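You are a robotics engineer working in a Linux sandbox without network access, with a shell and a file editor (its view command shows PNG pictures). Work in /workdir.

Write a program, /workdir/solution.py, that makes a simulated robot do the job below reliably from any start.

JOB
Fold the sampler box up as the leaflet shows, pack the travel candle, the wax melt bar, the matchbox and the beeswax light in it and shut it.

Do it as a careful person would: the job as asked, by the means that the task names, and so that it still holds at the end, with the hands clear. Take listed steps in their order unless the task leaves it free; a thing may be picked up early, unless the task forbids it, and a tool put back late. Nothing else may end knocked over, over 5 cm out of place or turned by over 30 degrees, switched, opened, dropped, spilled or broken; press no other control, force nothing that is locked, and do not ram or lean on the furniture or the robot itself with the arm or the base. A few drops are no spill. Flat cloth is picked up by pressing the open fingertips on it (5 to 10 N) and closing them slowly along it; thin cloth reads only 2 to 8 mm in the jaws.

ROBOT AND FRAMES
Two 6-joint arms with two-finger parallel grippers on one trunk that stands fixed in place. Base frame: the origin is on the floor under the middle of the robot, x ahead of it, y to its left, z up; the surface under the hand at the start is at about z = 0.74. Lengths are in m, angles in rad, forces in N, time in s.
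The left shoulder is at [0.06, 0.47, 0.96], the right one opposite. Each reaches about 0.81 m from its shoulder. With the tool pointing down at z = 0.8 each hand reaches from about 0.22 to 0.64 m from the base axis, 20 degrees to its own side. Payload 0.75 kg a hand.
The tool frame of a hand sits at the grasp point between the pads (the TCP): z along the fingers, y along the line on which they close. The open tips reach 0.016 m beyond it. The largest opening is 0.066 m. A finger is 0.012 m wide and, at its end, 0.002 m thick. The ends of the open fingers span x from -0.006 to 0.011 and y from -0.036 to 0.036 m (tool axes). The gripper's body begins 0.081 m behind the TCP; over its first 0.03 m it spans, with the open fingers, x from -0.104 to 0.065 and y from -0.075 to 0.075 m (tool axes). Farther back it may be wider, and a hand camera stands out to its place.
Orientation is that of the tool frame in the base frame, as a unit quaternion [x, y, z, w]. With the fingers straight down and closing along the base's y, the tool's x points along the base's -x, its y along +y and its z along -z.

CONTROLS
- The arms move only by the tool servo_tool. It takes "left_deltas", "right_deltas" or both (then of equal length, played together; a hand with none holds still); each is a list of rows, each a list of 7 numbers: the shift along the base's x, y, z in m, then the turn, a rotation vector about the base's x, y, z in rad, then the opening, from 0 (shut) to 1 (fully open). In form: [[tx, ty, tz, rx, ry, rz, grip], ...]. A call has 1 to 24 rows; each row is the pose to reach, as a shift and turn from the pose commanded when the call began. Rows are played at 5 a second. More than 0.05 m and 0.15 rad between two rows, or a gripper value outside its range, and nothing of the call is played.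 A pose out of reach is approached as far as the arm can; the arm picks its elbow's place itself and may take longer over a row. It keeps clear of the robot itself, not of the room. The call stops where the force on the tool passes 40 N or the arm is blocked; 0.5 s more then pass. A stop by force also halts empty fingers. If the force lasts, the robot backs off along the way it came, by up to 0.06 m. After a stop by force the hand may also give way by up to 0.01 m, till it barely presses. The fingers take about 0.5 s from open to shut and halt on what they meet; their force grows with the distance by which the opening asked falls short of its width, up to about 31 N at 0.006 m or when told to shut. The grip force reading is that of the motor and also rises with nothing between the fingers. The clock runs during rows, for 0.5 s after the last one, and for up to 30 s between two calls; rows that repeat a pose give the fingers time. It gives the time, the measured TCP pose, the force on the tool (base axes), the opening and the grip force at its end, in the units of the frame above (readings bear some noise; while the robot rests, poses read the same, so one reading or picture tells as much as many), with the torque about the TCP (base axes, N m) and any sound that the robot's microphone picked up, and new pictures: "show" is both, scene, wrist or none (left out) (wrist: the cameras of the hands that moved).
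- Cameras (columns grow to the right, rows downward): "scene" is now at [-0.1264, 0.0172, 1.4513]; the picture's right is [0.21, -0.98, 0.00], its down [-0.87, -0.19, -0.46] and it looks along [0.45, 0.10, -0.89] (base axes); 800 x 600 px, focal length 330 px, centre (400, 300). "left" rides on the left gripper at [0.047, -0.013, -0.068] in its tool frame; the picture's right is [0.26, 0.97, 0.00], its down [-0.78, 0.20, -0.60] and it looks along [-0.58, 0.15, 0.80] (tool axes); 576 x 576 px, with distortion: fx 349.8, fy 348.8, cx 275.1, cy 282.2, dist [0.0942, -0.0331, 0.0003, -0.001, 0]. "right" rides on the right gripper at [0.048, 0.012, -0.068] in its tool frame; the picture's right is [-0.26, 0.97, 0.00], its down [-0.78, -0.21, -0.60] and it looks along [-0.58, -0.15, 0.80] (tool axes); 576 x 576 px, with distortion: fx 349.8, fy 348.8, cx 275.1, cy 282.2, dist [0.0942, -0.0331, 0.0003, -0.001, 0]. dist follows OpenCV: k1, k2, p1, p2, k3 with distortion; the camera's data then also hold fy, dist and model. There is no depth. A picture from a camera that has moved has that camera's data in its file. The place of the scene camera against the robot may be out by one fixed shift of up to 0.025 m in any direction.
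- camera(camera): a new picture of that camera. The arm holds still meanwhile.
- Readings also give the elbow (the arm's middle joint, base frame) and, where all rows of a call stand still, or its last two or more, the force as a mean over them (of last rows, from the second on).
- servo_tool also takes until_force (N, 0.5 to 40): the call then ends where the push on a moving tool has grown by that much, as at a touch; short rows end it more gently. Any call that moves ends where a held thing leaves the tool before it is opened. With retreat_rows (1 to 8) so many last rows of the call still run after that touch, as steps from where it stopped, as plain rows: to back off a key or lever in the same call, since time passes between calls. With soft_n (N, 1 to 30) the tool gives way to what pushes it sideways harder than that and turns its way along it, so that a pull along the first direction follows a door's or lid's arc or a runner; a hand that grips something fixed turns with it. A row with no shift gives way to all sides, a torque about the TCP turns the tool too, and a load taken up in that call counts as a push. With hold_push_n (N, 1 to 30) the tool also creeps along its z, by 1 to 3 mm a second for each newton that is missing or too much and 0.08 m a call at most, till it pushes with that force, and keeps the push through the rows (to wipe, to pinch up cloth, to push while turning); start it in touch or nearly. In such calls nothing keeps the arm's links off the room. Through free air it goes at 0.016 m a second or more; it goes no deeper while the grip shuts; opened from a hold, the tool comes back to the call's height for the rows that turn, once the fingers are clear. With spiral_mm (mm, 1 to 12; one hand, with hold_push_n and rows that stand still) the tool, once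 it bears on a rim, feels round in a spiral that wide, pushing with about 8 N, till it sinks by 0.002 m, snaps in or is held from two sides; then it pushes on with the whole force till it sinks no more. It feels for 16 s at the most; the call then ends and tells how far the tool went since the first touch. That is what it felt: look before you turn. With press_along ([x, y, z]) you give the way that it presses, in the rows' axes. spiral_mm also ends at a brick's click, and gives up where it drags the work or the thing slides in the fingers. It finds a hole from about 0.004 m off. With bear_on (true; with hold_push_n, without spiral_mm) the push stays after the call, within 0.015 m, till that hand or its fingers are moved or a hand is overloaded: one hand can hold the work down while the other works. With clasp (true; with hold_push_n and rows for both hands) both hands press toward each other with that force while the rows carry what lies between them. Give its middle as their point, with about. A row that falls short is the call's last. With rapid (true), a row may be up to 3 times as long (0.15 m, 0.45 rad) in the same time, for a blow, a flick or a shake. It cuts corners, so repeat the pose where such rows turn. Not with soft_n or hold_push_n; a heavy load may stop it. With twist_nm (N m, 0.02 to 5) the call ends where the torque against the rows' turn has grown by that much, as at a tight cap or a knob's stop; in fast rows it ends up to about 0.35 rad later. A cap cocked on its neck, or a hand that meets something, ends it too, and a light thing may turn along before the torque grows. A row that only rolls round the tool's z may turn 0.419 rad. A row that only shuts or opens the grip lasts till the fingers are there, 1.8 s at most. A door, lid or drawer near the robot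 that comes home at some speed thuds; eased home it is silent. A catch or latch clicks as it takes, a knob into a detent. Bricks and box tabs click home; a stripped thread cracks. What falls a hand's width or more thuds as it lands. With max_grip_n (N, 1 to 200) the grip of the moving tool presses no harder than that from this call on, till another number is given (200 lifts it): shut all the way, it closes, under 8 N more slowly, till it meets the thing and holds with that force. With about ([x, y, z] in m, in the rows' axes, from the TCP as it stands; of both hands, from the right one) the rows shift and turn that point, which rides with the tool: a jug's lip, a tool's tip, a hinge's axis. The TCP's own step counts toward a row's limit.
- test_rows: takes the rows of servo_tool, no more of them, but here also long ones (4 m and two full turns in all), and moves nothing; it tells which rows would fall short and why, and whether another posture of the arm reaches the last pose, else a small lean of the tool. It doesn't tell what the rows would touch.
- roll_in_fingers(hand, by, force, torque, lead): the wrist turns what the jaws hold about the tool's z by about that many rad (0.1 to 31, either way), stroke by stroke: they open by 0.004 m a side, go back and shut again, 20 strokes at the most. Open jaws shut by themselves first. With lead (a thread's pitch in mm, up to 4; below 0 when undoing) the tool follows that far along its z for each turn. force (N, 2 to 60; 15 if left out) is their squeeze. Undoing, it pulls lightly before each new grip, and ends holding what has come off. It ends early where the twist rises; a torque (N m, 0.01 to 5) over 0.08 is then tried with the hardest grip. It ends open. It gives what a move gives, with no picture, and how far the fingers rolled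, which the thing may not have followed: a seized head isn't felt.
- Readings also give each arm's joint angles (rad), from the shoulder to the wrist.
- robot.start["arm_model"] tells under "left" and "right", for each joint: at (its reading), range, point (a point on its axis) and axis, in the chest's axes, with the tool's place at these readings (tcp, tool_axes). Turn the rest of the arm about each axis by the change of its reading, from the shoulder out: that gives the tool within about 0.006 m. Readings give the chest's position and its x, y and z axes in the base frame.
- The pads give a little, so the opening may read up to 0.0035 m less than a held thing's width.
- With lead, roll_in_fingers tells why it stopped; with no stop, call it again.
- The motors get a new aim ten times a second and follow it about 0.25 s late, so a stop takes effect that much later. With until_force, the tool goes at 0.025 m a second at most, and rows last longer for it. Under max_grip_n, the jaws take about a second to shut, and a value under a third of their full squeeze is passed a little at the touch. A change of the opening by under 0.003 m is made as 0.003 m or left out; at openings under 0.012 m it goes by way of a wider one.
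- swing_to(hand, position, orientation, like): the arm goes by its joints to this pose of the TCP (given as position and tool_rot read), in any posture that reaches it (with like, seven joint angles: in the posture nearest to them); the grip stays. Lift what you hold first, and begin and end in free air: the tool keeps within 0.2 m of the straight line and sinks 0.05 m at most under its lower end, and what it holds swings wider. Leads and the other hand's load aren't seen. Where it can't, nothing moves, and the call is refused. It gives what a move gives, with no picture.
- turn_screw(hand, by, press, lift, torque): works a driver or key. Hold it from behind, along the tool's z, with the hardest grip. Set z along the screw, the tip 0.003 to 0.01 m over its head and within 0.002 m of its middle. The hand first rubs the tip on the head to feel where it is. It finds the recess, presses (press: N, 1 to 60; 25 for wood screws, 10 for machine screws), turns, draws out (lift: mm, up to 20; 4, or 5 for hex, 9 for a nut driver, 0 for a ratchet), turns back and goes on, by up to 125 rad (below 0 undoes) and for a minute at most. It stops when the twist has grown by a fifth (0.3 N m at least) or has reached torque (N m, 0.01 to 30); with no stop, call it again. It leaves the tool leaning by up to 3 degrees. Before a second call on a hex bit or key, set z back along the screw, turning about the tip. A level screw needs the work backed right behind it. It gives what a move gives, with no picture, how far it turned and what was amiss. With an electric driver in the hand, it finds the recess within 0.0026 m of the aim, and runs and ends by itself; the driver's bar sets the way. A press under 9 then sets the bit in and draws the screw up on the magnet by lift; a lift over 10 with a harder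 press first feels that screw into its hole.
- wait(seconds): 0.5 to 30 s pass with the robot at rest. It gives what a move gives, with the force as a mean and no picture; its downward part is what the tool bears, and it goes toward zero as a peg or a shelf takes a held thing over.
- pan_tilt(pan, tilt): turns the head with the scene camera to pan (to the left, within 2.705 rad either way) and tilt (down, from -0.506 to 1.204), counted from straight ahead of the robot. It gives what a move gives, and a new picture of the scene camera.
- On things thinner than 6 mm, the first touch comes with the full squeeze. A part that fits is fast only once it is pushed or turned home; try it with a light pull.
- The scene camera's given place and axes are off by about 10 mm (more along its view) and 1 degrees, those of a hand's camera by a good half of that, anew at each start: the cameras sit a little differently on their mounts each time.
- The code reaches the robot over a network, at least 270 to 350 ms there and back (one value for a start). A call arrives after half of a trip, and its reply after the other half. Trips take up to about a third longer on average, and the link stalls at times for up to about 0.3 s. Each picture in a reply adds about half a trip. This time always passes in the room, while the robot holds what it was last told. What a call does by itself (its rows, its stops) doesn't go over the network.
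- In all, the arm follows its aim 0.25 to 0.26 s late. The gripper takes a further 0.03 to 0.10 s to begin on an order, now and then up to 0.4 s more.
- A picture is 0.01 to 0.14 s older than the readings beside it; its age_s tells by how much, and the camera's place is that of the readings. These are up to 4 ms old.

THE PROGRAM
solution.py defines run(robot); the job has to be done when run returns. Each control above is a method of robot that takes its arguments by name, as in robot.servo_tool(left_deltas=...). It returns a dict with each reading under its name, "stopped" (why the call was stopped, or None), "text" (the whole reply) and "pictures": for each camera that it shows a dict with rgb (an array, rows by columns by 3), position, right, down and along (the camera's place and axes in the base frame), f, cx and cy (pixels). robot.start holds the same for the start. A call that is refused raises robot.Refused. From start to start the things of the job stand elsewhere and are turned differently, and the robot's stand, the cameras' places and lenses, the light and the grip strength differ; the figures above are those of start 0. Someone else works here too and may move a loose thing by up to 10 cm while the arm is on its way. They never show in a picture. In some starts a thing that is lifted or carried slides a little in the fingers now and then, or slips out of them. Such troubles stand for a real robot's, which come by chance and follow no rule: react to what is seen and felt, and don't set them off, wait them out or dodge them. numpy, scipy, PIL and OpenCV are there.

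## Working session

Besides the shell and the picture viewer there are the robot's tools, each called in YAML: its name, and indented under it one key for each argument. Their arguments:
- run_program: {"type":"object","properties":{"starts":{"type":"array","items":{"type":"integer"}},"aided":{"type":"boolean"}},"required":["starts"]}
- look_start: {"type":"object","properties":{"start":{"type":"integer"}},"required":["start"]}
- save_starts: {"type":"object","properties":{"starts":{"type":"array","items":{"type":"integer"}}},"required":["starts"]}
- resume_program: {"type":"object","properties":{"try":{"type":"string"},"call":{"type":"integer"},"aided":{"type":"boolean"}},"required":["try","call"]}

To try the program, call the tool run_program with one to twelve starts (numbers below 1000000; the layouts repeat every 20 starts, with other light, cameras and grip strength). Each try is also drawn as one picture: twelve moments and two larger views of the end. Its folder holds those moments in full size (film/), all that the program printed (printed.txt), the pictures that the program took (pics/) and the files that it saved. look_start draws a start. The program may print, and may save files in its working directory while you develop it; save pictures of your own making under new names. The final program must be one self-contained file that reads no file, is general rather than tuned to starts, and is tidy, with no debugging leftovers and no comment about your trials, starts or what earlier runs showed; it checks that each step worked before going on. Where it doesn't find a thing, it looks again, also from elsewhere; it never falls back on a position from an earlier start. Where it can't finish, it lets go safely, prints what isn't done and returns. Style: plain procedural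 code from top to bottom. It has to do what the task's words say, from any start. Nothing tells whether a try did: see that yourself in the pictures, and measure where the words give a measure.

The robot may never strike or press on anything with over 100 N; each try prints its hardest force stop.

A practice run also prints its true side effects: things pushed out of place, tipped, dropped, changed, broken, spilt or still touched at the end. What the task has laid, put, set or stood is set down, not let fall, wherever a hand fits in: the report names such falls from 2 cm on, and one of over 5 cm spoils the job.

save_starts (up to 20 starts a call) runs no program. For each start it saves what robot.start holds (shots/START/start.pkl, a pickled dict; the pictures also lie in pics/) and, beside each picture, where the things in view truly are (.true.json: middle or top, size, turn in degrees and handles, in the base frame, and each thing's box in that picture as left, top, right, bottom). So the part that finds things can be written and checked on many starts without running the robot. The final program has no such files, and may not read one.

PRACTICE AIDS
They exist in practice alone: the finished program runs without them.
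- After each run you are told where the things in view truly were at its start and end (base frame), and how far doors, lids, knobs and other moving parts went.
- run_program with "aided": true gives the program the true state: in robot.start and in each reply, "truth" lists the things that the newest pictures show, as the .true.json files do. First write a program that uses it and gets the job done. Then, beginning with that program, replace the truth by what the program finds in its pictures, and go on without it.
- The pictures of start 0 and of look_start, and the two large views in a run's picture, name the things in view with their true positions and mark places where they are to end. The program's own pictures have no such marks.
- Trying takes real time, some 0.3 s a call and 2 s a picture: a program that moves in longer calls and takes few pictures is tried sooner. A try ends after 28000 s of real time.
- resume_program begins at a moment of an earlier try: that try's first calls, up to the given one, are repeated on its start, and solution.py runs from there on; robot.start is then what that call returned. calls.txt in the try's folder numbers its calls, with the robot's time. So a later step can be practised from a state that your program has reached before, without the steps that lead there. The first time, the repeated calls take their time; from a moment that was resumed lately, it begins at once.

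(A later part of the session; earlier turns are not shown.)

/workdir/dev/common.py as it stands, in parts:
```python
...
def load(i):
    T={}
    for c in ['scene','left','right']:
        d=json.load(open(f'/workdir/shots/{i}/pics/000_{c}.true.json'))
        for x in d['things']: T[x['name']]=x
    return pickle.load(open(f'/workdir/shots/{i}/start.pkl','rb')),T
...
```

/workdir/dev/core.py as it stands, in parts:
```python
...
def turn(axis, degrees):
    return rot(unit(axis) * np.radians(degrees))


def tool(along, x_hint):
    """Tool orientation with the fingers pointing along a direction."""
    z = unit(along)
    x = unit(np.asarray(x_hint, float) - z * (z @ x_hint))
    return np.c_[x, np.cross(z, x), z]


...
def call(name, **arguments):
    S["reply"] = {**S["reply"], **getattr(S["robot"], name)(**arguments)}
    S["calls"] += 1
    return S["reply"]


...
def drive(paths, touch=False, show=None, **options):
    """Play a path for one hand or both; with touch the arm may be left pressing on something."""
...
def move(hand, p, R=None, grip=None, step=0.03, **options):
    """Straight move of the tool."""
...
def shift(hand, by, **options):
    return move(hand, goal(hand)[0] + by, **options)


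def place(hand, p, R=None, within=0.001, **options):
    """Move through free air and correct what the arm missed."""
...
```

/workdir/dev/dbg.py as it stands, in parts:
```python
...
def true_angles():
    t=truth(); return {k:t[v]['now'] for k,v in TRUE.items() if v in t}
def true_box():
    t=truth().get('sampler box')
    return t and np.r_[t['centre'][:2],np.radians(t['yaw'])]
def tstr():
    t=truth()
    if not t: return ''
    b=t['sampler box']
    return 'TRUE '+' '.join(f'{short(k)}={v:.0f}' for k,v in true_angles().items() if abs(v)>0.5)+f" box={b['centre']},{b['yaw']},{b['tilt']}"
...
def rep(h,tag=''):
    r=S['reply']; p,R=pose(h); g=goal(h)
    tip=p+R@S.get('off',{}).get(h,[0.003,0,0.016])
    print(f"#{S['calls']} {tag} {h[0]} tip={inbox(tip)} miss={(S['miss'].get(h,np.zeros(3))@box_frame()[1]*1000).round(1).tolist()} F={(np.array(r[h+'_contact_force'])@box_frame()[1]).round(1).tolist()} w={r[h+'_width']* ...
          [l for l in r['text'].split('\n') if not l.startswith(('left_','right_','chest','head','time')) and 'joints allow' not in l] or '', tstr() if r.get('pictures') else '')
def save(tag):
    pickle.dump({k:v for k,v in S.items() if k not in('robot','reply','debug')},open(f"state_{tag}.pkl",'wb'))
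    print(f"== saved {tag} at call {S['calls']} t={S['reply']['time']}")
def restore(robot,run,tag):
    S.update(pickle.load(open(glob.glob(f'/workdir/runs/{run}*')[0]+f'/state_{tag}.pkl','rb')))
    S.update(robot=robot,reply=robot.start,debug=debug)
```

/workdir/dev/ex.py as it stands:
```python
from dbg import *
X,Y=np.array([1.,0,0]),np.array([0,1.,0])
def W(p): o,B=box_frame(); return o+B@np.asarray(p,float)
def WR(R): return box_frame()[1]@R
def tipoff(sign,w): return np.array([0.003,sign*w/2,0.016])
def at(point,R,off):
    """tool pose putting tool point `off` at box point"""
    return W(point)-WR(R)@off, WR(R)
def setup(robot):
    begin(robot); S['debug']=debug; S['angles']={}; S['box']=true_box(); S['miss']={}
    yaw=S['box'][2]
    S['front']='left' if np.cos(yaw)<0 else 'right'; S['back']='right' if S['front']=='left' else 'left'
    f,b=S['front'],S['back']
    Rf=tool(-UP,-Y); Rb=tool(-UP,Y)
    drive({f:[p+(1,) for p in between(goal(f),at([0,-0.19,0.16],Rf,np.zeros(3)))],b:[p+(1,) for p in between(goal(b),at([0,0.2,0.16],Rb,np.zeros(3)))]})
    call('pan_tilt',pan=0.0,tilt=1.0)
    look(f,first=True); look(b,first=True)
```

View /workdir/pics/m.png

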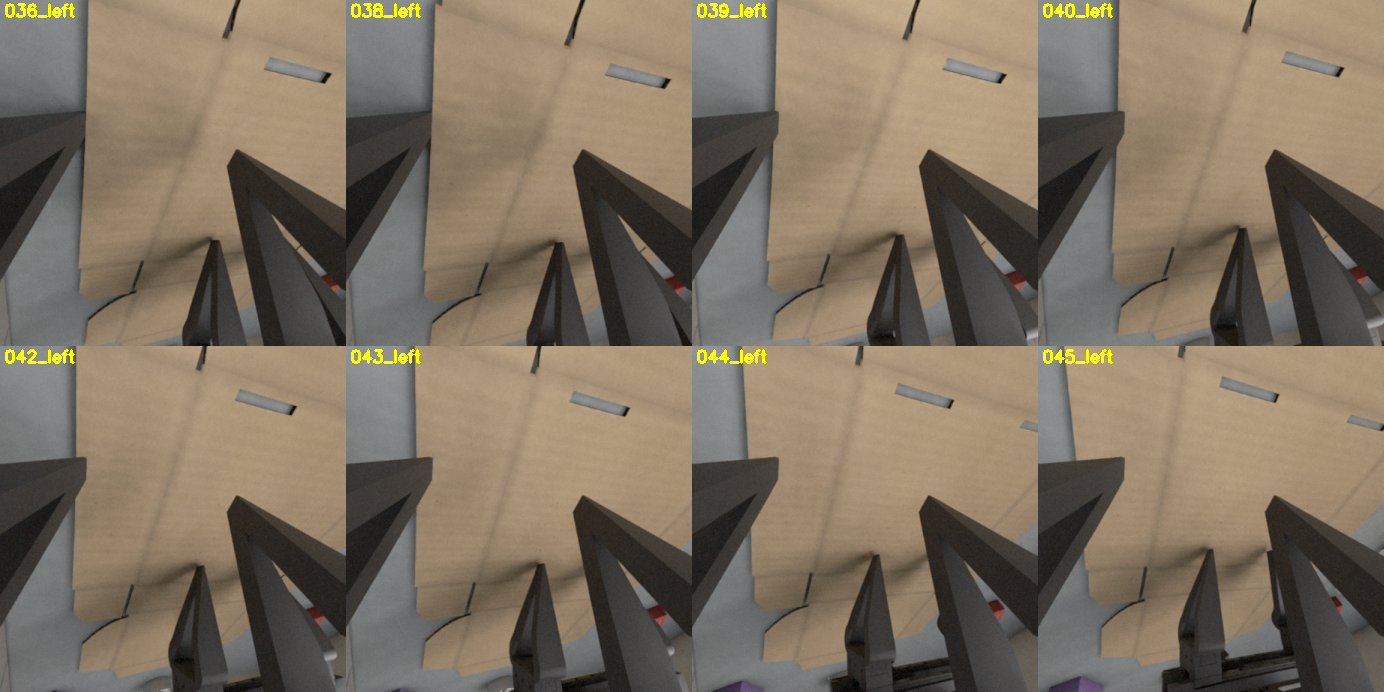

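```bash
cd /workdir; cat runs/007_start2/calls.txt | head -50; python3 - <<'E'
import json
t=json.load(open('/workdir/shots/2/pics/000_scene.true.json')) if __import__('os').path.exists('/workdir/shots/2/pics/000_scene.true.json') else None
import glob; print(glob.glob('/workdir/shots/2/**/*',recursive=True))
print(json.dumps(t)[:6000])
E
```

```text
1 3.8 s servo_tool
2 5.3 s pan_tilt
3 5.9 s camera
4 6.9 s camera
5 10.0 s servo_tool
6 11.3 s servo_tool
7 12.6 s servo_tool
8 13.9 s servo_tool
9 14.3 s camera
10 15.8 s servo_tool
11 17.2 s servo_tool
12 18.4 s servo_tool
13 19.7 s servo_tool
14 21.0 s servo_tool
15 22.1 s servo_tool
16 23.2 s servo_tool
17 24.5 s servo_tool
18 25.5 s servo_tool
19 28.2 s servo_tool
20 28.6 s camera
21 30.4 s servo_tool
22 31.7 s servo_tool
23 32.0 s camera
24 33.6 s servo_tool
25 34.9 s servo_tool
26 36.2 s servo_tool
27 37.3 s servo_tool
28 38.5 s servo_tool
29 38.8 s camera
30 40.6 s servo_tool
31 42.3 s servo_tool
32 44.0 s servo_tool
33 45.4 s servo_tool
34 46.9 s servo_tool
35 48.4 s servo_tool
36 49.9 s servo_tool
['/workdir/shots/2/start.pkl', '/workdir/shots/2/pics', '/workdir/shots/2/pics/000_scene.png', '/workdir/shots/2/pics/000_left.json', '/workdir/shots/2/pics/000_left.png', '/workdir/shots/2/pics/000_scene.json', '/workdir/shots/2/pics/000_scene.true.json', '/workdir/shots/2/pics/000_right.true.json', '/workdir/shots/2/pics/000_right.png', '/workdir/shots/2/pics/000_left.true.json', '/workdir/shots/2/pics/000_right.json']
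{"time_s": 0.0, "things": [{"name": "sampler box", "centre": [0.409, 0.002, 0.741], "size": [0.173, 0.163, 0.003], "yaw": -174.0, "tilt": 0, "foot_top_z": [0.74, 0.743], "box": [283, 273, 366, 348]}, {"name": "travel candle", "centre": [0.472, -0.392, 0.75], "size": [0.054, 0.054, 0.021], "yaw": -117.0, "tilt": 0, "foot_top_z": [0.74, 0.761], "box": [451, 245, 471, 264]}, {"name": "sampler box inside", "top": [0.409, 0.0, 0.743], "size": [0.146, 0.126], "yaw": -174.0}, {"name": "wax melt bar", "centre": [0.298, -0.356, 0.749], "size": [0.075, 0.042, 0.019], "yaw": -61.0, "tilt": 0, "foot_top_z": [0.74, 0.759], "box": [458, 293, 491, 324]}, {"name": "matchbox", "centre": [0.671, -0.171, 0.748], "size": [0.053, 0.036, 0.017], "yaw": 128.0, "tilt": 0, "foot_top_z": [0.74, 0.757], "box": [356, 213, 376, 232]}, {"name": "beeswax light", "centre": [0.515, 0.232, 0.749], "size": [0.04, 0.046, 0.018], "yaw": 166.0, "tilt": 0, "foot_top_z": [0.74, 0.758], "box": [213, 285, 235, 302]}, {"name": "sampler box right side", "centre": [0.299, -0.009, 0.741], "moves": "turns", "axis": [-0.1, 0.99, 0.0], "pivot": [0.323, -0.007, 0.741], "now": 0.0, "shut_open": [90.0, 0.0], "box": [300, 325, 372, 365]}, {"name": "sampler box front wall", "centre": [0.398, 0.108, 0.741], "moves": "turns", "axis": [0.99, 0.1, 0.0], "pivot": [0.401, 0.083, 0.741], "now": -0.0, "shut_open": [90.0, 0.0], "box": [263, 291, 298, 355]}, {"name": "sampler box right front ear", "centre": [0.288, 0.098, 0.741], "handles": [[0.29, 0.121, 0.741]], "moves": "turns", "axis": [0.99, 0.1, 0.0], "pivot": [0.29, 0.068, 0.741], "now": -0.0, "shut_open": [90.0, 0.0], "box": [274, 348, 304, 371]}, {"name": "sampler box right lid wing", "centre": [0.33, -0.218, 0.741], "handles": [[0.317, -0.23, 0.741]], "moves": "turns", "axis":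 [-0.1, 0.99, 0.0], "pivot": [0.349, -0.213, 0.741], "now": 0.0, "shut_open": [90.0, 0.0], "box": [387, 298, 440, 323]}, {"name": "sampler box wall top", "centre": [0.396, 0.135, 0.741], "moves": "turns", "axis": [0.99, 0.1, 0.0], "pivot": [0.396, 0.132, 0.741], "now": -0.0, "shut_open": [90.0, 0.0], "box": [261, 298, 276, 355]}, {"name": "sampler box lid", "centre": [0.43, -0.204, 0.741], "moves": "turns", "axis": [-0.99, -0.1, 0.0], "pivot": [0.422, -0.128, 0.741], "now": 0.0, "shut_open": [90.0, 0.0], "box": [363, 253, 441, 317]}, {"name": "sampler box inner wall", "centre": [0.393, 0.163, 0.741], "handles": [[0.391, 0.179, 0.741]], "moves": "turns", "axis": [0.99, 0.1, 0.0], "pivot": [0.395, 0.139, 0.741], "now": 0.0, "shut_open": [90.0, 0.0], "box": [241, 298, 273, 361]}, {"name": "sampler box right back ear", "centre": [0.31, -0.114, 0.741], "handles": [[0.316, -0.135, 0.741]], "moves": "turns", "axis": [-0.99, -0.1, 0.0], "pivot": [0.306, -0.087, 0.741], "now": 0.0, "shut_open": [90.0, 0.0], "box": [365, 318, 392, 341]}, {"name": "sampler box back wall", "centre": [0.42, -0.104, 0.741], "moves": "turns", "axis": [-0.99, -0.1, 0.0], "pivot": [0.417, -0.079, 0.741], "now": -0.0, "shut_open": [90.0, 0.0], "box": [344, 268, 385, 324]}, {"name": "sampler box lid flap", "centre": [0.44, -0.3, 0.741], "handles": [[0.441, -0.313, 0.741]], "moves": "turns", "axis": [-0.99, -0.1, 0.0], "pivot": [0.438, -0.28, 0.741], "now": 0.0, "shut_open": [90.0, 0.0], "box": [415, 253, 452, 296]}]}
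```

```bash
cd /workdir; cat > solution.py <<'E'
import sys; sys.path.insert(0,'/workdir/dev')
from ex import *
def run(robot):
    restore(robot,'006','a')
    f,b=S['front'],S['back']
    R=tool(turn(Y,8)@-UP,-Y); sg=np.sign(R[0,1]); off=tipoff(sg,OPENING); S['off']={f:off}
    place(f,*at([0.139,-0.04,0.004],R,off)); rep(f)
    z=-0.001
    move(f,*at([0.139,-0.04,z],R,off),touch=True); rep(f,z)
    for x in [0.133,0.129,0.126]:
        move(f,*at([x,-0.04,z],R,off),touch=True,show='wrist'); rep(f,x)
    for a in [6,12,20,30,45,60,75,90,105]:
        r=0.128-SIDE_X
        move(f,*at([SIDE_X+r*np.cos(np.radians(a)),-0.04,z+r*np.sin(np.radians(a))],R,off),touch=True,show='wrist'); rep(f,a)
    shift(f,[0,0,0.03],show='wrist'); rep(f)
E
```

```text
(no output)
```

resume_program:
  try: "006_start2"
  call: 23
  aided: true

```text
start 2: the program ran to its end; ended at 59 s after 18 calls; force stops 0; side effects: sampler is still touched; picture: runs/008_start2/film.png
truly, at the start (base frame, m): sampler box middle [0.409, 0.002, 0.741], turned -174.0 degrees; travel candle middle [0.472, -0.392, 0.75], turned -117.0 degrees; sampler box inside top [0.409, 0.0, 0.743], turned -174.0 degrees; wax melt bar middle [0.298, -0.356, 0.749], turned -61.0 degrees; matchbox middle [0.671, -0.171, 0.748], turned 128.0 degrees; beeswax light middle [0.515, 0.232, 0.749], turned 166.0 degrees; sampler box right side middle [0.299, -0.009, 0.741], turned to 0.0 degrees (shut 90.0, open 0.0); sampler box front wall middle [0.398, 0.108, 0.741], turned to -0.0 degrees (shut 90.0, open 0.0); sampler box right front ear middle [0.288, 0.098, 0.741], turned to -0.0 degrees (shut 90.0, open 0.0); sampler box right lid wing middle [0.33, -0.218, 0.741], turned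 to 0.0 degrees (shut 90.0, open 0.0); sampler box wall top middle [0.396, 0.135, 0.741], turned to -0.0 degrees (shut 90.0, open 0.0); sampler box lid middle [0.43, -0.204, 0.741], turned to 0.0 degrees (shut 90.0, open 0.0); sampler box inner wall middle [0.393, 0.163, 0.741], turned to 0.0 degrees (shut 90.0, open 0.0); sampler box right back ear middle [0.31, -0.114, 0.741], turned to 0.0 degrees (shut 90.0, open 0.0); sampler box back wall middle [0.42, -0.104, 0.741], turned to -0.0 degrees (shut 90.0, open 0.0); sampler box lid flap middle [0.44, -0.3, 0.741], turned to 0.0 degrees (shut 90.0, open 0.0)
truly, at the end (base frame, m): sampler box middle [0.418, 0.015, 0.741], turned -175.0 degrees; travel candle middle [0.472, -0.392, 0.75], turned -117.0 degrees; sampler box inside top [0.418, 0.013, 0.743], turned -175.0 degrees; wax melt bar middle [0.298, -0.356, 0.749], turned -61.0 degrees; matchbox middle [0.671, -0.171, 0.748], turned 128.0 degrees; beeswax light middle [0.515, 0.232, 0.749], turned 166.0 degrees; sampler box back wall middle [0.428, -0.091, 0.742], turned to 0.2 degrees (shut 90.0, open 0.0); sampler box right side middle [0.307, 0.005, 0.742], turned to 1.0 degrees (shut 90.0, open 0.0); sampler box left back ear middle [0.538, -0.081, 0.742], turned to 0.1 degrees (shut 90.0, open 0.0); sampler box right back ear middle [0.317, -0.1, 0.742], turned to 0.1 degrees (shut 90.0, open 0.0); sampler box front wall middle [0.409, 0.121, 0.742], turned to 0.3 degrees (shut 90.0, open 0.0); sampler box left side middle [0.529, 0.025, 0.742], turned to 0.1 degrees (shut 90.0, open 0.0); sampler box right front ear middle [0.298, 0.112, 0.742], turned to -0.0 degrees (shut 90.0, open 0.0); sampler box wall top middle [0.407, 0.149, 0.742], turned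 to -0.0 degrees (shut 90.0, open 0.0); sampler box lid middle [0.436, -0.192, 0.742], turned to -0.2 degrees (shut 90.0, open 0.0); sampler box inner wall middle [0.404, 0.176, 0.742], turned to -0.0 degrees (shut 90.0, open 0.0)
truly, parts that move: sampler box right side turns from 90 (shut) to 0 (open) degrees: 0 at the start, 0 to 1 on the way, 1 at the end; sampler box front wall turns from 90 (shut) to 0 (open) degrees: -0 at the start, -0 to 0.4 on the way, 0.3 at the end; sampler box right front ear turns from 90 (shut) to 0 (open) degrees: -0 at the start, -0 to -0 on the way, -0 at the end; sampler box right lid wing turns from 90 (shut) to 0 (open) degrees: 0 at the start, 0 to 0 on the way, 0 at the end; sampler box wall top turns from 90 (shut) to 0 (open) degrees: -0 at the start, -0 to -0 on the way, -0 at the end; sampler box lid turns from 90 (shut) to 0 (open) degrees: 0 at the start, -0.2 to 0 on the way, -0.2 at the end; sampler box inner wall turns from 90 (shut) to 0 (open) degrees: 0 at the start, 0 to 0 on the way, -0 at the end; sampler box right back ear turns from 90 (shut) to 0 (open) degrees: 0 at the start, 0 to 0.1 on the way, 0.1 at the end
#27  l tip=[138.6, -39.0, 3.2] miss=[-0.4, 1.1, -0.7] F=[1.9, -5.0, 1.6] w=66.0  
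#28 -0.001 l tip=[141.2, -39.7, 0.8] miss=[2.2, 0.3, 1.8] F=[-2.4, 2.5, 12.4] w=65.6  
#29 0.133 l tip=[139.7, -39.1, 0.9] miss=[6.5, 1.3, 1.7] F=[7.5, -6.8, 7.0] w=66.0  TRUE  box=[0.418, 0.014, 0.741],-175.0,0
#30 0.129 l tip=[137.3, -38.8, 0.7] miss=[8.2, 1.6, 1.5] F=[6.7, -8.8, 8.5] w=66.0  TRUE  box=[0.418, 0.014, 0.741],-175.0,0
#31 0.126 l tip=[134.6, -38.6, 1.0] miss=[8.5, 1.7, 1.8] F=[7.8, -8.6, 6.5] w=66.0  TRUE  box=[0.418, 0.014, 0.741],-175.0,0
#32 6 l tip=[134.2, -40.3, 3.4] miss=[6.4, -0.1, -0.1] F=[-2.3, 7.2, -3.9] w=66.0  TRUE side+=1 box=[0.418, 0.014, 0.741],-175.0,0
#33 12 l tip=[127.7, -38.4, 11.0] miss=[0.5, 1.5, 3.3] F=[-0.6, 3.2, -3.7] w=66.0  TRUE side+=1 box=[0.418, 0.015, 0.741],-175.0,0
#34 20 l tip=[127.2, -39.2, 14.9] miss=[1.6, 0.8, 1.6] F=[0.9, -2.0, -3.1] w=66.0  TRUE side+=1 box=[0.418, 0.015, 0.741],-175.0,0
#35 30 l tip=[123.9, -39.6, 21.5] miss=[1.5, 0.4, 1.7] F=[1.1, -1.3, -4.0] w=66.0  TRUE side+=1 box=[0.418, 0.015, 0.741],-175.0,0
#36 45 l tip=[117.3, -39.4, 31.3] miss=[1.5, 0.6, 2.8] F=[1.7, -1.5, -4.6] w=66.0  TRUE side+=1 box=[0.418, 0.015, 0.741],-175.0,0
#37 60 l tip=[108.5, -37.9, 38.4] miss=[1.3, 2.0, 3.3] F=[1.0, -2.0, -3.5] w=66.0  TRUE side+=1 box=[0.418, 0.015, 0.741],-175.0,0
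#38 75 l tip=[97.9, -39.7, 39.1] miss=[0.7, 0.5, -0.1] F=[4.2, -7.5, 0.6] w=66.0  TRUE side+=1 box=[0.418, 0.015, 0.741],-175.0,0
#39 90 l tip=[87.6, -39.8, 41.2] miss=[1.2, 0.2, 0.7] F=[3.2, -8.1, 1.2] w=66.0  TRUE side+=1 box=[0.418, 0.015, 0.741],-175.0,0
#40 105 l tip=[76.6, -39.4, 40.0] miss=[1.0, 0.8, 0.9] F=[3.2, -6.5, 1.6] w=66.0  TRUE side+=1 box=[0.418, 0.015, 0.741],-175.0,0
#41  l tip=[76.0, -38.1, 72.1] miss=[0.4, 1.7, 3.1] F=[-0.6, -0.4, -3.6] w=66.0  TRUE side+=1 box=[0.418, 0.015, 0.741],-175.0,0
```

```bash
cd /workdir; ls runs/008_start2/pics/*.png | head -20; python3 - <<'E'
import cv2,glob,numpy as np
fs=sorted(glob.glob('/workdir/runs/008_start2/pics/*.png'))
fs=[f for f in fs if int(f.split('/')[-1][:3])>30][:6]
ims=[]
for f in fs:
    im=cv2.imread(f)[150:260,90:200]; im=(255*(im/255.)**0.6).astype(np.uint8); im=cv2.resize(im,None,fx=3.6,fy=3.6,interpolation=cv2.INTER_CUBIC)
    cv2.putText(im,f.split('/')[-1],(4,16),0,0.5,(0,255,255),1); ims.append(im)
cv2.imwrite('pics/m.png',np.vstack([np.hstack(ims[:3]),np.hstack(ims[3:6])]))
E
```

```text
runs/008_start2/pics/030_left.png
runs/008_start2/pics/037_left.png
runs/008_start2/pics/038_left.png
runs/008_start2/pics/039_left.png
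runs/008_start2/pics/041_left.png
runs/008_start2/pics/042_left.png
runs/008_start2/pics/043_left.png
runs/008_start2/pics/044_left.png
runs/008_start2/pics/046_left.png
runs/008_start2/pics/047_left.png
runs/008_start2/pics/048_left.png
runs/008_start2/pics/049_left.png
runs/008_start2/pics/051_left.png
runs/008_start2/pics/052_left.png
```

View /workdir/pics/m.png

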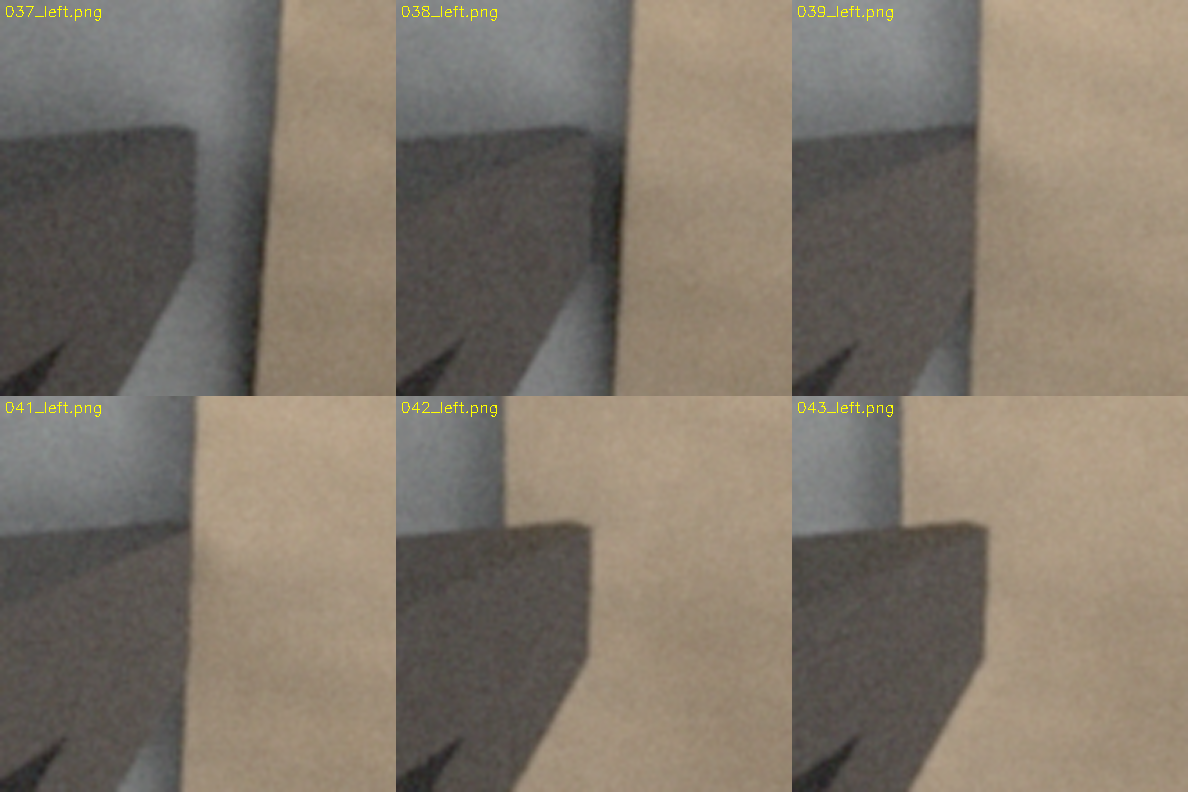

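```bash
cd /workdir; cat > solution.py <<'E'
import sys; sys.path.insert(0,'/workdir/dev')
from ex import *
def side(): return true_angles().get(('side',1),-99)
def run(robot):
    restore(robot,'006','a')
    f,b=S['front'],S['back']
    for tilt,pre,z in [(8,0.014,0.0005),(8,0.02,0.0005),(25,0.014,0.0005),(35,0.02,0.0)]:
        R=tool(turn(Y,tilt)@-UP,-Y); sg=np.sign(R[0,1]); off=tipoff(sg,OPENING); S['off']={f:off}
        move(f,*at([0.14,-0.04,0.03],R,off))
        place(f,*at([0.138,-0.04,0.004],R,off))
        move(f,*at([0.138,-0.04,z+0.001],R,off),touch=True); rep(f,z)
        r=SIDE_HEIGHT-pre
        move(f,*at([SIDE_X+r,-0.04,z],R,off),touch=True,show='wrist',step=0.005); rep(f,'pre')
        drive({f:[at([SIDE_X-pre+SIDE_HEIGHT*np.cos(np.radians(a)),-0.04,z+SIDE_HEIGHT*np.sin(np.radians(a))],R,off) for a in (8,16,24)]},touch=True,show='wrist'); rep(f,'arc')
        if side()>10: break
    save('b')
E
```

```text
(no output)
```

resume_program:
  try: "006_start2"
  call: 23
  aided: true

```text
start 2: the program ran to its end; ended at 57 s after 16 calls; force stops 0; side effects: sampler is still touched; picture: runs/009_start2/film.png
truly, at the start (base frame, m): sampler box middle [0.409, 0.002, 0.741], turned -174.0 degrees; travel candle middle [0.472, -0.392, 0.75], turned -117.0 degrees; sampler box inside top [0.409, 0.0, 0.743], turned -174.0 degrees; wax melt bar middle [0.298, -0.356, 0.749], turned -61.0 degrees; matchbox middle [0.671, -0.171, 0.748], turned 128.0 degrees; beeswax light middle [0.515, 0.232, 0.749], turned 166.0 degrees; sampler box right side middle [0.299, -0.009, 0.741], turned to 0.0 degrees (shut 90.0, open 0.0); sampler box front wall middle [0.398, 0.108, 0.741], turned to -0.0 degrees (shut 90.0,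 open 0.0); sampler box right front ear middle [0.288, 0.098, 0.741], turned to -0.0 degrees (shut 90.0, open 0.0); sampler box right lid wing middle [0.33, -0.218, 0.741], turned to 0.0 degrees (shut 90.0, open 0.0); sampler box wall top middle [0.396, 0.135, 0.741], turned to -0.0 degrees (shut 90.0, open 0.0); sampler box lid middle [0.43, -0.204, 0.741], turned to 0.0 degrees (shut 90.0, open 0.0); sampler box inner wall middle [0.393, 0.163, 0.741], turned to 0.0 degrees (shut 90.0, open 0.0); sampler box right back ear middle [0.31, -0.114, 0.741], turned to 0.0 degrees (shut 90.0, open 0.0); sampler box back wall middle [0.42, -0.104, 0.741], turned to -0.0 degrees (shut 90.0, open 0.0); sampler box lid flap middle [0.44, -0.3, 0.741], turned to 0.0 degrees (shut 90.0, open 0.0)
truly, at the end (base frame, m): sampler box middle [0.427, 0.012, 0.742], turned -178.0 degrees; travel candle middle [0.472, -0.392, 0.75], turned -117.0 degrees; sampler box inside top [0.427, 0.011, 0.743], turned -178.0 degrees; wax melt bar middle [0.298, -0.356, 0.749], turned -61.0 degrees; matchbox middle [0.671, -0.171, 0.748], turned 128.0 degrees; beeswax light middle [0.515, 0.232, 0.749], turned 166.0 degrees; sampler box right side middle [0.316, 0.009, 0.748], turned to 15.1 degrees (shut 90.0, open 0.0); sampler box back wall middle [0.43, -0.094, 0.742], turned to 0.2 degrees (shut 90.0, open 0.0); sampler box right front ear middle [0.313, 0.116, 0.748], turned to -0.0 degrees (shut 90.0, open 0.0); sampler box right back ear middle [0.32, -0.097, 0.748], turned to 0.1 degrees (shut 90.0, open 0.0); sampler box left back ear middle [0.541, -0.09, 0.742], turned to 0.1 degrees (shut 90.0, open 0.0); sampler box left side middle [0.538, 0.016, 0.742], turned to 0.1 degrees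 (shut 90.0, open 0.0); sampler box front wall middle [0.424, 0.119, 0.742], turned to 0.2 degrees (shut 90.0, open 0.0); sampler box wall top middle [0.423, 0.146, 0.742], turned to -0.0 degrees (shut 90.0, open 0.0); sampler box lid middle [0.433, -0.195, 0.742], turned to -0.2 degrees (shut 90.0, open 0.0); sampler box inner wall middle [0.422, 0.174, 0.742], turned to -0.0 degrees (shut 90.0, open 0.0)
truly, parts that move: sampler box right side turns from 90 (shut) to 0 (open) degrees: 0 at the start, 0 to 15.1 on the way, 15.1 at the end; sampler box front wall turns from 90 (shut) to 0 (open) degrees: -0 at the start, -0 to 0.4 on the way, 0.2 at the end; sampler box right front ear turns from 90 (shut) to 0 (open) degrees: -0 at the start, -0 to -0 on the way, -0 at the end; sampler box right lid wing turns from 90 (shut) to 0 (open) degrees: 0 at the start, 0 to 0 on the way, 0 at the end; sampler box wall top turns from 90 (shut) to 0 (open) degrees: -0 at the start, -0 to -0 on the way, -0 at the end; sampler box lid turns from 90 (shut) to 0 (open) degrees: 0 at the start, -0.2 to 0 on the way, -0.2 at the end; sampler box inner wall turns from 90 (shut) to 0 (open) degrees: 0 at the start, 0 to 0 on the way, -0 at the end; sampler box right back ear turns from 90 (shut) to 0 (open) degrees: 0 at the start, 0 to 0.1 on the way, 0.1 at the end
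#29 0.0005 l tip=[136.6, -39.4, 0.8] miss=[-1.4, 0.4, -0.6] F=[-0.4, 4.4, 11.1] w=66.0  
#30 pre l tip=[133.2, -39.7, 0.8] miss=[11.0, 1.0, -0.0] F=[11.6, -14.3, 9.1] w=66.0  TRUE  box=[0.419, 0.014, 0.741],-175.0,0
#31 arc l tip=[117.1, -39.8, 22.2] miss=[-0.6, -0.3, 1.6] F=[-0.1, 0.7, -3.3] w=66.0  TRUE side+=1 box=[0.422, 0.013, 0.741],-176.0,0
#37 0.0005 l tip=[139.6, -40.2, 0.7] miss=[1.6, -0.1, -0.7] F=[-0.6, 4.4, 9.6] w=66.0  
#38 pre l tip=[129.1, -40.4, 1.0] miss=[12.8, 0.4, -0.0] F=[10.7, -9.4, 6.5] w=66.0  TRUE  box=[0.422, 0.014, 0.741],-176.0,0
#39 arc l tip=[122.3, -43.4, 13.1] miss=[10.3, -2.7, -8.1] F=[4.8, -0.4, -7.8] w=66.0  TRUE side+=15 box=[0.426, 0.012, 0.741],-178.0,0
== saved b at call 39 t=56.7
```

```bash
cd /workdir; cat > solution.py <<'E'
import sys; sys.path.insert(0,'/workdir/dev')
from ex import *
def side(): return true_angles().get(('side',1),-99)
def run(robot):
    restore(robot,'009','b')
    f,b=S['front'],S['back']
    R=tool(turn(Y,8)@-UP,-Y); sg=np.sign(R[0,1]); off=tipoff(sg,OPENING); S['off']={f:off}
    move(f,*at([0.145,-0.04,0.012],R,off),show='wrist'); rep(f,'free')
    S['angles']=true_angles(); S['box']=true_box()
    R=tool(turn(Y,20)@-UP,-Y)
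    place(f,*at([0.142,-0.04,0.004],R,off)); rep(f)
    def pt(a,r=0.04): 
        a=np.radians(a); return [SIDE_X+r*np.cos(a)+0.0014*np.sin(a),-0.04,0.0014+r*np.sin(a)-0.0014*np.cos(a)]
    move(f,*at([0.132,-0.04,0.004],R,off),touch=True,show='wrist'); rep(f)
    last=10
    for a in [30,60,80,95,110,125,140]:
        drive({f:[at(pt(k),R,off) for k in np.arange(last,a+1,5)]},touch=True,show='wrist'); rep(f,f'push {a}')
        if a>=60:
            move(f,*at(np.array(pt(a))+[0.03,0,0],R,off),touch=True,show='wrist'); rep(f,f'   off')
        last=a-20
    call('wait',seconds=20); call('camera',camera=f); print(tstr())
    save('c')
E
```

```text
(no output)
```

resume_program:
  try: "009_start2"
  call: 39
  aided: true

```text
start 2: the program ran to its end; ended at 117 s after 19 calls; force stops 0; side effects: sampler is still touched; picture: runs/010_start2/film.png
truly, at the start (base frame, m): sampler box middle [0.409, 0.002, 0.741], turned -174.0 degrees; travel candle middle [0.472, -0.392, 0.75], turned -117.0 degrees; sampler box inside top [0.409, 0.0, 0.743], turned -174.0 degrees; wax melt bar middle [0.298, -0.356, 0.749], turned -61.0 degrees; matchbox middle [0.671, -0.171, 0.748], turned 128.0 degrees; beeswax light middle [0.515, 0.232, 0.749], turned 166.0 degrees; sampler box right side middle [0.299, -0.009, 0.741], turned to 0.0 degrees (shut 90.0, open 0.0); sampler box front wall middle [0.398, 0.108, 0.741], turned to -0.0 degrees (shut 90.0, open 0.0); sampler box right front ear middle [0.288, 0.098, 0.741], turned to -0.0 degrees (shut 90.0, open 0.0); sampler box right lid wing middle [0.33, -0.218, 0.741], turned to 0.0 degrees (shut 90.0, open 0.0); sampler box wall top middle [0.396, 0.135, 0.741], turned to -0.0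 degrees (shut 90.0, open 0.0); sampler box lid middle [0.43, -0.204, 0.741], turned to 0.0 degrees (shut 90.0, open 0.0); sampler box inner wall middle [0.393, 0.163, 0.741], turned to 0.0 degrees (shut 90.0, open 0.0); sampler box right back ear middle [0.31, -0.114, 0.741], turned to 0.0 degrees (shut 90.0, open 0.0); sampler box back wall middle [0.42, -0.104, 0.741], turned to -0.0 degrees (shut 90.0, open 0.0); sampler box lid flap middle [0.44, -0.3, 0.741], turned to 0.0 degrees (shut 90.0, open 0.0)
truly, at the end (base frame, m): sampler box middle [0.428, 0.012, 0.741], turned -179.0 degrees; travel candle middle [0.472, -0.392, 0.75], turned -117.0 degrees; sampler box inside top [0.428, 0.01, 0.743], turned -179.0 degrees; wax melt bar middle [0.298, -0.356, 0.749], turned -61.0 degrees; matchbox middle [0.671, -0.171, 0.748], turned 128.0 degrees; beeswax light middle [0.515, 0.232, 0.749], turned 166.0 degrees; sampler box back wall middle [0.429, -0.094, 0.742], turned to 0.2 degrees (shut 90.0, open 0.0); sampler box right side middle [0.317, 0.01, 0.742], turned to 1.1 degrees (shut 90.0, open 0.0); sampler box right front ear middle [0.315, 0.118, 0.742], turned to -0.0 degrees (shut 90.0, open 0.0); sampler box front wall middle [0.426, 0.118, 0.742], turned to 0.1 degrees (shut 90.0, open 0.0); sampler box right back ear middle [0.318, -0.095, 0.742], turned to 0.1 degrees (shut 90.0, open 0.0); sampler box left side middle [0.539, 0.014, 0.742], turned to 0.1 degrees (shut 90.0, open 0.0); sampler box wall top middle [0.426, 0.146, 0.742], turned to -0.0 degrees (shut 90.0, open 0.0); sampler box inner wall middle [0.425, 0.174, 0.742], turned to -0.0 degrees (shut 90.0, open 0.0); sampler box lid middle [0.431, -0.195, 0.742], turned to -0.2 degrees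 (shut 90.0, open 0.0); sampler box left lid wing middle [0.532, -0.197, 0.742], turned to -0.0 degrees (shut 90.0, open 0.0)
truly, parts that move: sampler box right side turns from 90 (shut) to 0 (open) degrees: 0 at the start, 0 to 14.9 on the way, 1.1 at the end; sampler box front wall turns from 90 (shut) to 0 (open) degrees: -0 at the start, -0 to 0.4 on the way, 0.1 at the end; sampler box right front ear turns from 90 (shut) to 0 (open) degrees: -0 at the start, -0 to -0 on the way, -0 at the end; sampler box right lid wing turns from 90 (shut) to 0 (open) degrees: 0 at the start, 0 to 0 on the way, 0 at the end; sampler box wall top turns from 90 (shut) to 0 (open) degrees: -0 at the start, -0 to -0 on the way, -0 at the end; sampler box lid turns from 90 (shut) to 0 (open) degrees: 0 at the start, -0.2 to 0 on the way, -0.2 at the end; sampler box inner wall turns from 90 (shut) to 0 (open) degrees: 0 at the start, 0 to 0 on the way, -0 at the end; sampler box right back ear turns from 90 (shut) to 0 (open) degrees: 0 at the start, 0 to 0.1 on the way, 0.1 at the end
#40 free l tip=[145.0, -43.2, 13.0] miss=[0.0, -3.1, 1.1] F=[-3.9, 8.1, -1.9] w=66.0  TRUE  box=[0.427, 0.012, 0.741],-179.0,0
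#42  l tip=[142.8, -40.1, 4.2] miss=[0.9, 0.1, 0.4] F=[-2.5, 4.7, -3.0] w=66.0  
#43  l tip=[133.1, -39.4, 1.0] miss=[1.1, 0.6, -3.0] F=[5.2, -8.3, 4.4] w=66.0  TRUE  box=[0.427, 0.012, 0.741],-179.0,0
#44 push 30 l tip=[120.2, -39.8, 19.0] miss=[-1.6, 0.2, -1.2] F=[-0.1, -1.4, -3.1] w=66.0  TRUE side+=1 box=[0.428, 0.012, 0.741],-179.0,0
#45 push 60 l tip=[106.5, -39.7, 34.2] miss=[-1.2, 0.4, -1.3] F=[1.1, -1.0, -4.2] w=66.0  TRUE side+=1 box=[0.428, 0.012, 0.741],-179.0,0
#46    off l tip=[136.9, -39.6, 33.6] miss=[-0.6, 0.5, -1.7] F=[-3.3, 6.6, -2.5] w=66.0  TRUE side+=1 box=[0.428, 0.012, 0.741],-179.0,0
#47 push 80 l tip=[94.6, -40.6, 36.6] miss=[-0.2, -0.6, -4.1] F=[3.7, -6.5, 1.4] w=66.0  TRUE side+=1 box=[0.428, 0.012, 0.741],-179.0,0
#48    off l tip=[122.8, -41.1, 38.7] miss=[-1.9, -1.0, -1.9] F=[-4.4, 7.8, -2.4] w=66.0  TRUE side+=1 box=[0.428, 0.012, 0.741],-179.0,0
#49 push 95 l tip=[82.5, -39.9, 38.3] miss=[-1.8, 0.3, -3.1] F=[4.2, -6.7, 0.8] w=66.0  TRUE side+=1 box=[0.428, 0.012, 0.741],-179.0,0
#50    off l tip=[112.2, -39.0, 39.1] miss=[-2.0, 1.0, -2.2] F=[-3.0, 8.2, -2.5] w=66.0  TRUE side+=1 box=[0.428, 0.012, 0.741],-179.0,0
#51 push 110 l tip=[72.4, -41.4, 36.0] miss=[-1.9, -1.2, -3.7] F=[4.7, -7.7, 0.4] w=66.0  TRUE side+=1 box=[0.428, 0.012, 0.741],-179.0,0
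#52    off l tip=[101.5, -39.2, 37.7] miss=[-2.5, 0.9, -1.8] F=[-4.3, 8.7, -2.2] w=66.0  TRUE side+=1 box=[0.428, 0.012, 0.741],-179.0,0
#53 push 125 l tip=[63.5, -40.3, 33.0] miss=[-1.2, -0.3, -2.1] F=[4.6, -6.1, 1.5] w=66.0  TRUE side+=1 box=[0.428, 0.012, 0.741],-179.0,0
#54    off l tip=[93.7, -39.2, 35.6] miss=[-1.0, 0.8, 0.6] F=[-4.8, 7.2, -2.3] w=66.0  TRUE side+=1 box=[0.428, 0.012, 0.741],-179.0,0
#55 push 140 l tip=[55.7, -38.9, 27.0] miss=[-1.0, 1.0, -1.3] F=[4.8, -6.5, 2.1] w=66.0  TRUE side+=1 box=[0.428, 0.012, 0.741],-179.0,0
#56    off l tip=[85.4, -39.9, 26.1] miss=[-1.4, 0.1, -2.2] F=[-4.3, 7.5, -2.0] w=66.0  TRUE side+=1 box=[0.428, 0.012, 0.741],-179.0,0
TRUE side+=1 box=[0.428, 0.012, 0.741],-179.0,0
== saved c at call 58 t=116.8
```

```bash
cd /workdir; cat > solution.py <<'E'
import sys; sys.path.insert(0,'/workdir/dev')
from ex import *
def side(): return true_angles().get(('side',1),-99)
def run(robot):
    restore(robot,'009','b')
    f,b=S['front'],S['back']
    R=tool(turn(Y,8)@-UP,-Y); sg=np.sign(R[0,1]); off=tipoff(sg,OPENING); S['off']={f:off}
    def pt(a,r): 
        a=np.radians(a); return [SIDE_X-0.009+r*np.cos(a),-0.04,0.0014+r*np.sin(a)]
    for a in [45,60,75,90,105]:
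        drive({f:[at(pt(a,0.04),R,off)]},touch=True,show='wrist'); rep(f,f'push {a}')
    move(f,*at(np.array(pt(a,0.04))+[0.0,0,0.03],R,off),touch=True,show='wrist'); rep(f,f'   off')
    save('c')
E
```

```text
(no output)
```

resume_program:
  try: "009_start2"
  call: 39
  aided: true

```text
start 2: the program ran to its end; ended at 67 s after 6 calls; force stops 0; side effects: sampler is still touched; picture: runs/011_start2/film.png
truly, at the start (base frame, m): sampler box middle [0.409, 0.002, 0.741], turned -174.0 degrees; travel candle middle [0.472, -0.392, 0.75], turned -117.0 degrees; sampler box inside top [0.409, 0.0, 0.743], turned -174.0 degrees; wax melt bar middle [0.298, -0.356, 0.749], turned -61.0 degrees; matchbox middle [0.671, -0.171, 0.748], turned 128.0 degrees; beeswax light middle [0.515, 0.232, 0.749], turned 166.0 degrees; sampler box right side middle [0.299, -0.009, 0.741], turned to 0.0 degrees (shut 90.0, open 0.0); sampler box front wall middle [0.398, 0.108, 0.741], turned to -0.0 degrees (shut 90.0, open 0.0); sampler box right front ear middle [0.288, 0.098, 0.741], turned to -0.0 degrees (shut 90.0, open 0.0); sampler box right lid wing middle [0.33, -0.218, 0.741], turned to 0.0 degrees (shut 90.0, open 0.0); sampler box wall top middle [0.396, 0.135, 0.741], turned to -0.0 degrees (shut 90.0, open 0.0); sampler box lid middle [0.43, -0.204, 0.741], turned to 0.0 degrees (shut 90.0, open 0.0); sampler box inner wall middle [0.393, 0.163, 0.741], turned to 0.0 degrees (shut 90.0, open 0.0); sampler box right back ear middle [0.31, -0.114, 0.741], turned to 0.0 degrees (shut 90.0, open 0.0); sampler box back wall middle [0.42, -0.104, 0.741], turned to -0.0 degrees (shut 90.0, open 0.0); sampler box lid flap middle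 [0.44, -0.3, 0.741], turned to 0.0 degrees (shut 90.0, open 0.0)
truly, at the end (base frame, m): sampler box middle [0.43, 0.011, 0.741], turned -180.0 degrees; travel candle middle [0.472, -0.392, 0.75], turned -117.0 degrees; sampler box inside top [0.43, 0.009, 0.743], turned -180.0 degrees; wax melt bar middle [0.298, -0.356, 0.749], turned -61.0 degrees; matchbox middle [0.671, -0.171, 0.748], turned 128.0 degrees; beeswax light middle [0.515, 0.232, 0.749], turned 166.0 degrees; sampler box back wall middle [0.43, -0.096, 0.741], turned to 0.2 degrees (shut 90.0, open 0.0); sampler box right side middle [0.319, 0.01, 0.745], turned to 7.5 degrees (shut 90.0, open 0.0); sampler box right back ear middle [0.319, -0.095, 0.745], turned to 0.1 degrees (shut 90.0, open 0.0); sampler box left back ear middle [0.541, -0.095, 0.742], turned to 0.1 degrees (shut 90.0, open 0.0); sampler box front wall middle [0.429, 0.117, 0.742], turned to 0.2 degrees (shut 90.0, open 0.0); sampler box right front ear middle [0.319, 0.118, 0.745], turned to -0.0 degrees (shut 90.0, open 0.0); sampler box left side middle [0.541, 0.011, 0.742], turned to 0.1 degrees (shut 90.0, open 0.0); sampler box wall top middle [0.429, 0.145, 0.742], turned to -0.0 degrees (shut 90.0, open 0.0); sampler box lid middle [0.43, -0.197, 0.742], turned to -0.2 degrees (shut 90.0, open 0.0); sampler box inner wall middle [0.429, 0.172, 0.742], turned to -0.0 degrees (shut 90.0, open 0.0)
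truly, parts that move: sampler box right side turns from 90 (shut) to 0 (open) degrees: 0 at the start, 0 to 25 on the way, 7.5 at the end; sampler box front wall turns from 90 (shut) to 0 (open) degrees: -0 at the start, -0 to 0.2 on the way, 0.2 at the end; sampler box right front ear turns from 90 (shut) to 0 (open) degrees: -0 at the start, -0 to -0 on the way, -0 at the end; sampler box right lid wing turns from 90 (shut) to 0 (open) degrees: 0 at the start, 0 to 0 on the way, 0 at the end; sampler box wall top turns from 90 (shut) to 0 (open) degrees: -0 at the start, -0 to -0 on the way, -0 at the end; sampler box lid turns from 90 (shut) to 0 (open) degrees: 0 at the start, -0.2 to 0 on the way, -0.2 at the end; sampler box inner wall turns from 90 (shut) to 0 (open) degrees: 0 at the start, 0 to 0 on the way, -0 at the end; sampler box right back ear turns from 90 (shut) to 0 (open) degrees: 0 at the start, 0 to 0.1 on the way, 0.1 at the end
#40 push 45 l tip=[116.6, -44.3, 21.3] miss=[10.5, -3.3, -9.1] F=[6.4, -4.3, -5.7] w=66.0  TRUE side+=25 box=[0.429, 0.011, 0.741],-179.0,0
#41 push 60 l tip=[98.6, -40.9, 36.7] miss=[1.0, -1.0, 0.5] F=[0.7, -0.8, -3.7] w=66.0  TRUE side+=8 box=[0.43, 0.011, 0.741],-180.0,0
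#42 push 75 l tip=[89.9, -40.2, 39.1] miss=[2.0, -0.2, -1.1] F=[3.8, -8.5, 1.1] w=66.0  TRUE side+=8 box=[0.43, 0.011, 0.741],-180.0,0
#43 push 90 l tip=[79.3, -40.8, 41.1] miss=[1.8, -0.7, -0.4] F=[4.1, -7.4, 1.4] w=66.0  TRUE side+=8 box=[0.43, 0.011, 0.741],-180.0,0
#44 push 105 l tip=[69.1, -41.3, 39.3] miss=[1.9, -1.3, -0.9] F=[5.5, -8.2, 0.5] w=66.0  TRUE side+=8 box=[0.43, 0.011, 0.741],-180.0,0
#45    off l tip=[68.0, -41.9, 70.9] miss=[1.0, -1.8, 0.8] F=[-0.4, -1.2, -2.6] w=66.0  TRUE side+=8 box=[0.43, 0.011, 0.741],-180.0,0
== saved c at call 45 t=66.2
```

```bash
cd /workdir; cat > solution.py <<'E'
import sys; sys.path.insert(0,'/workdir/dev')
from ex import *
def run(robot):
    restore(robot,'011','c')
    f,b=S['front'],S['back']
    S['angles']=true_angles(); S['box']=true_box()
    R=tool(turn(Y,30)@-UP,-Y); sg=np.sign(R[0,1]); off=tipoff(sg,OPENING); S['off']={f:off}
    move(f,*at([0.145,-0.04,0.04],R,off))
    place(f,*at([0.142,-0.04,0.003],R,off)); rep(f)
    def pt(a,r=0.04): 
        a=np.radians(a); return [SIDE_X+r*np.cos(a)+0.0014*np.sin(a),-0.04,0.0014+r*np.sin(a)-0.0014*np.cos(a)]
    move(f,*at([0.130,-0.04,0.003],R,off),touch=True,show='wrist'); rep(f)
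    last=10
    for a in [30,45,60,80,95,110,125,140]:
        drive({f:[at(pt(k),R,off) for k in np.arange(last,a+1,5)]},touch=True,show='wrist'); rep(f,f'push {a}')
        if a>=45:
            drive({f:[at(pt(k),R,off) for k in (a-10,a-20,a-30,a-36)]},touch=True,show='wrist'); rep(f,f'   off')
            last=a-30
        else: last=a
    call('wait',seconds=20); call('camera',camera=f); print(tstr())
    save('c')
E
```

```text
(no output)
```

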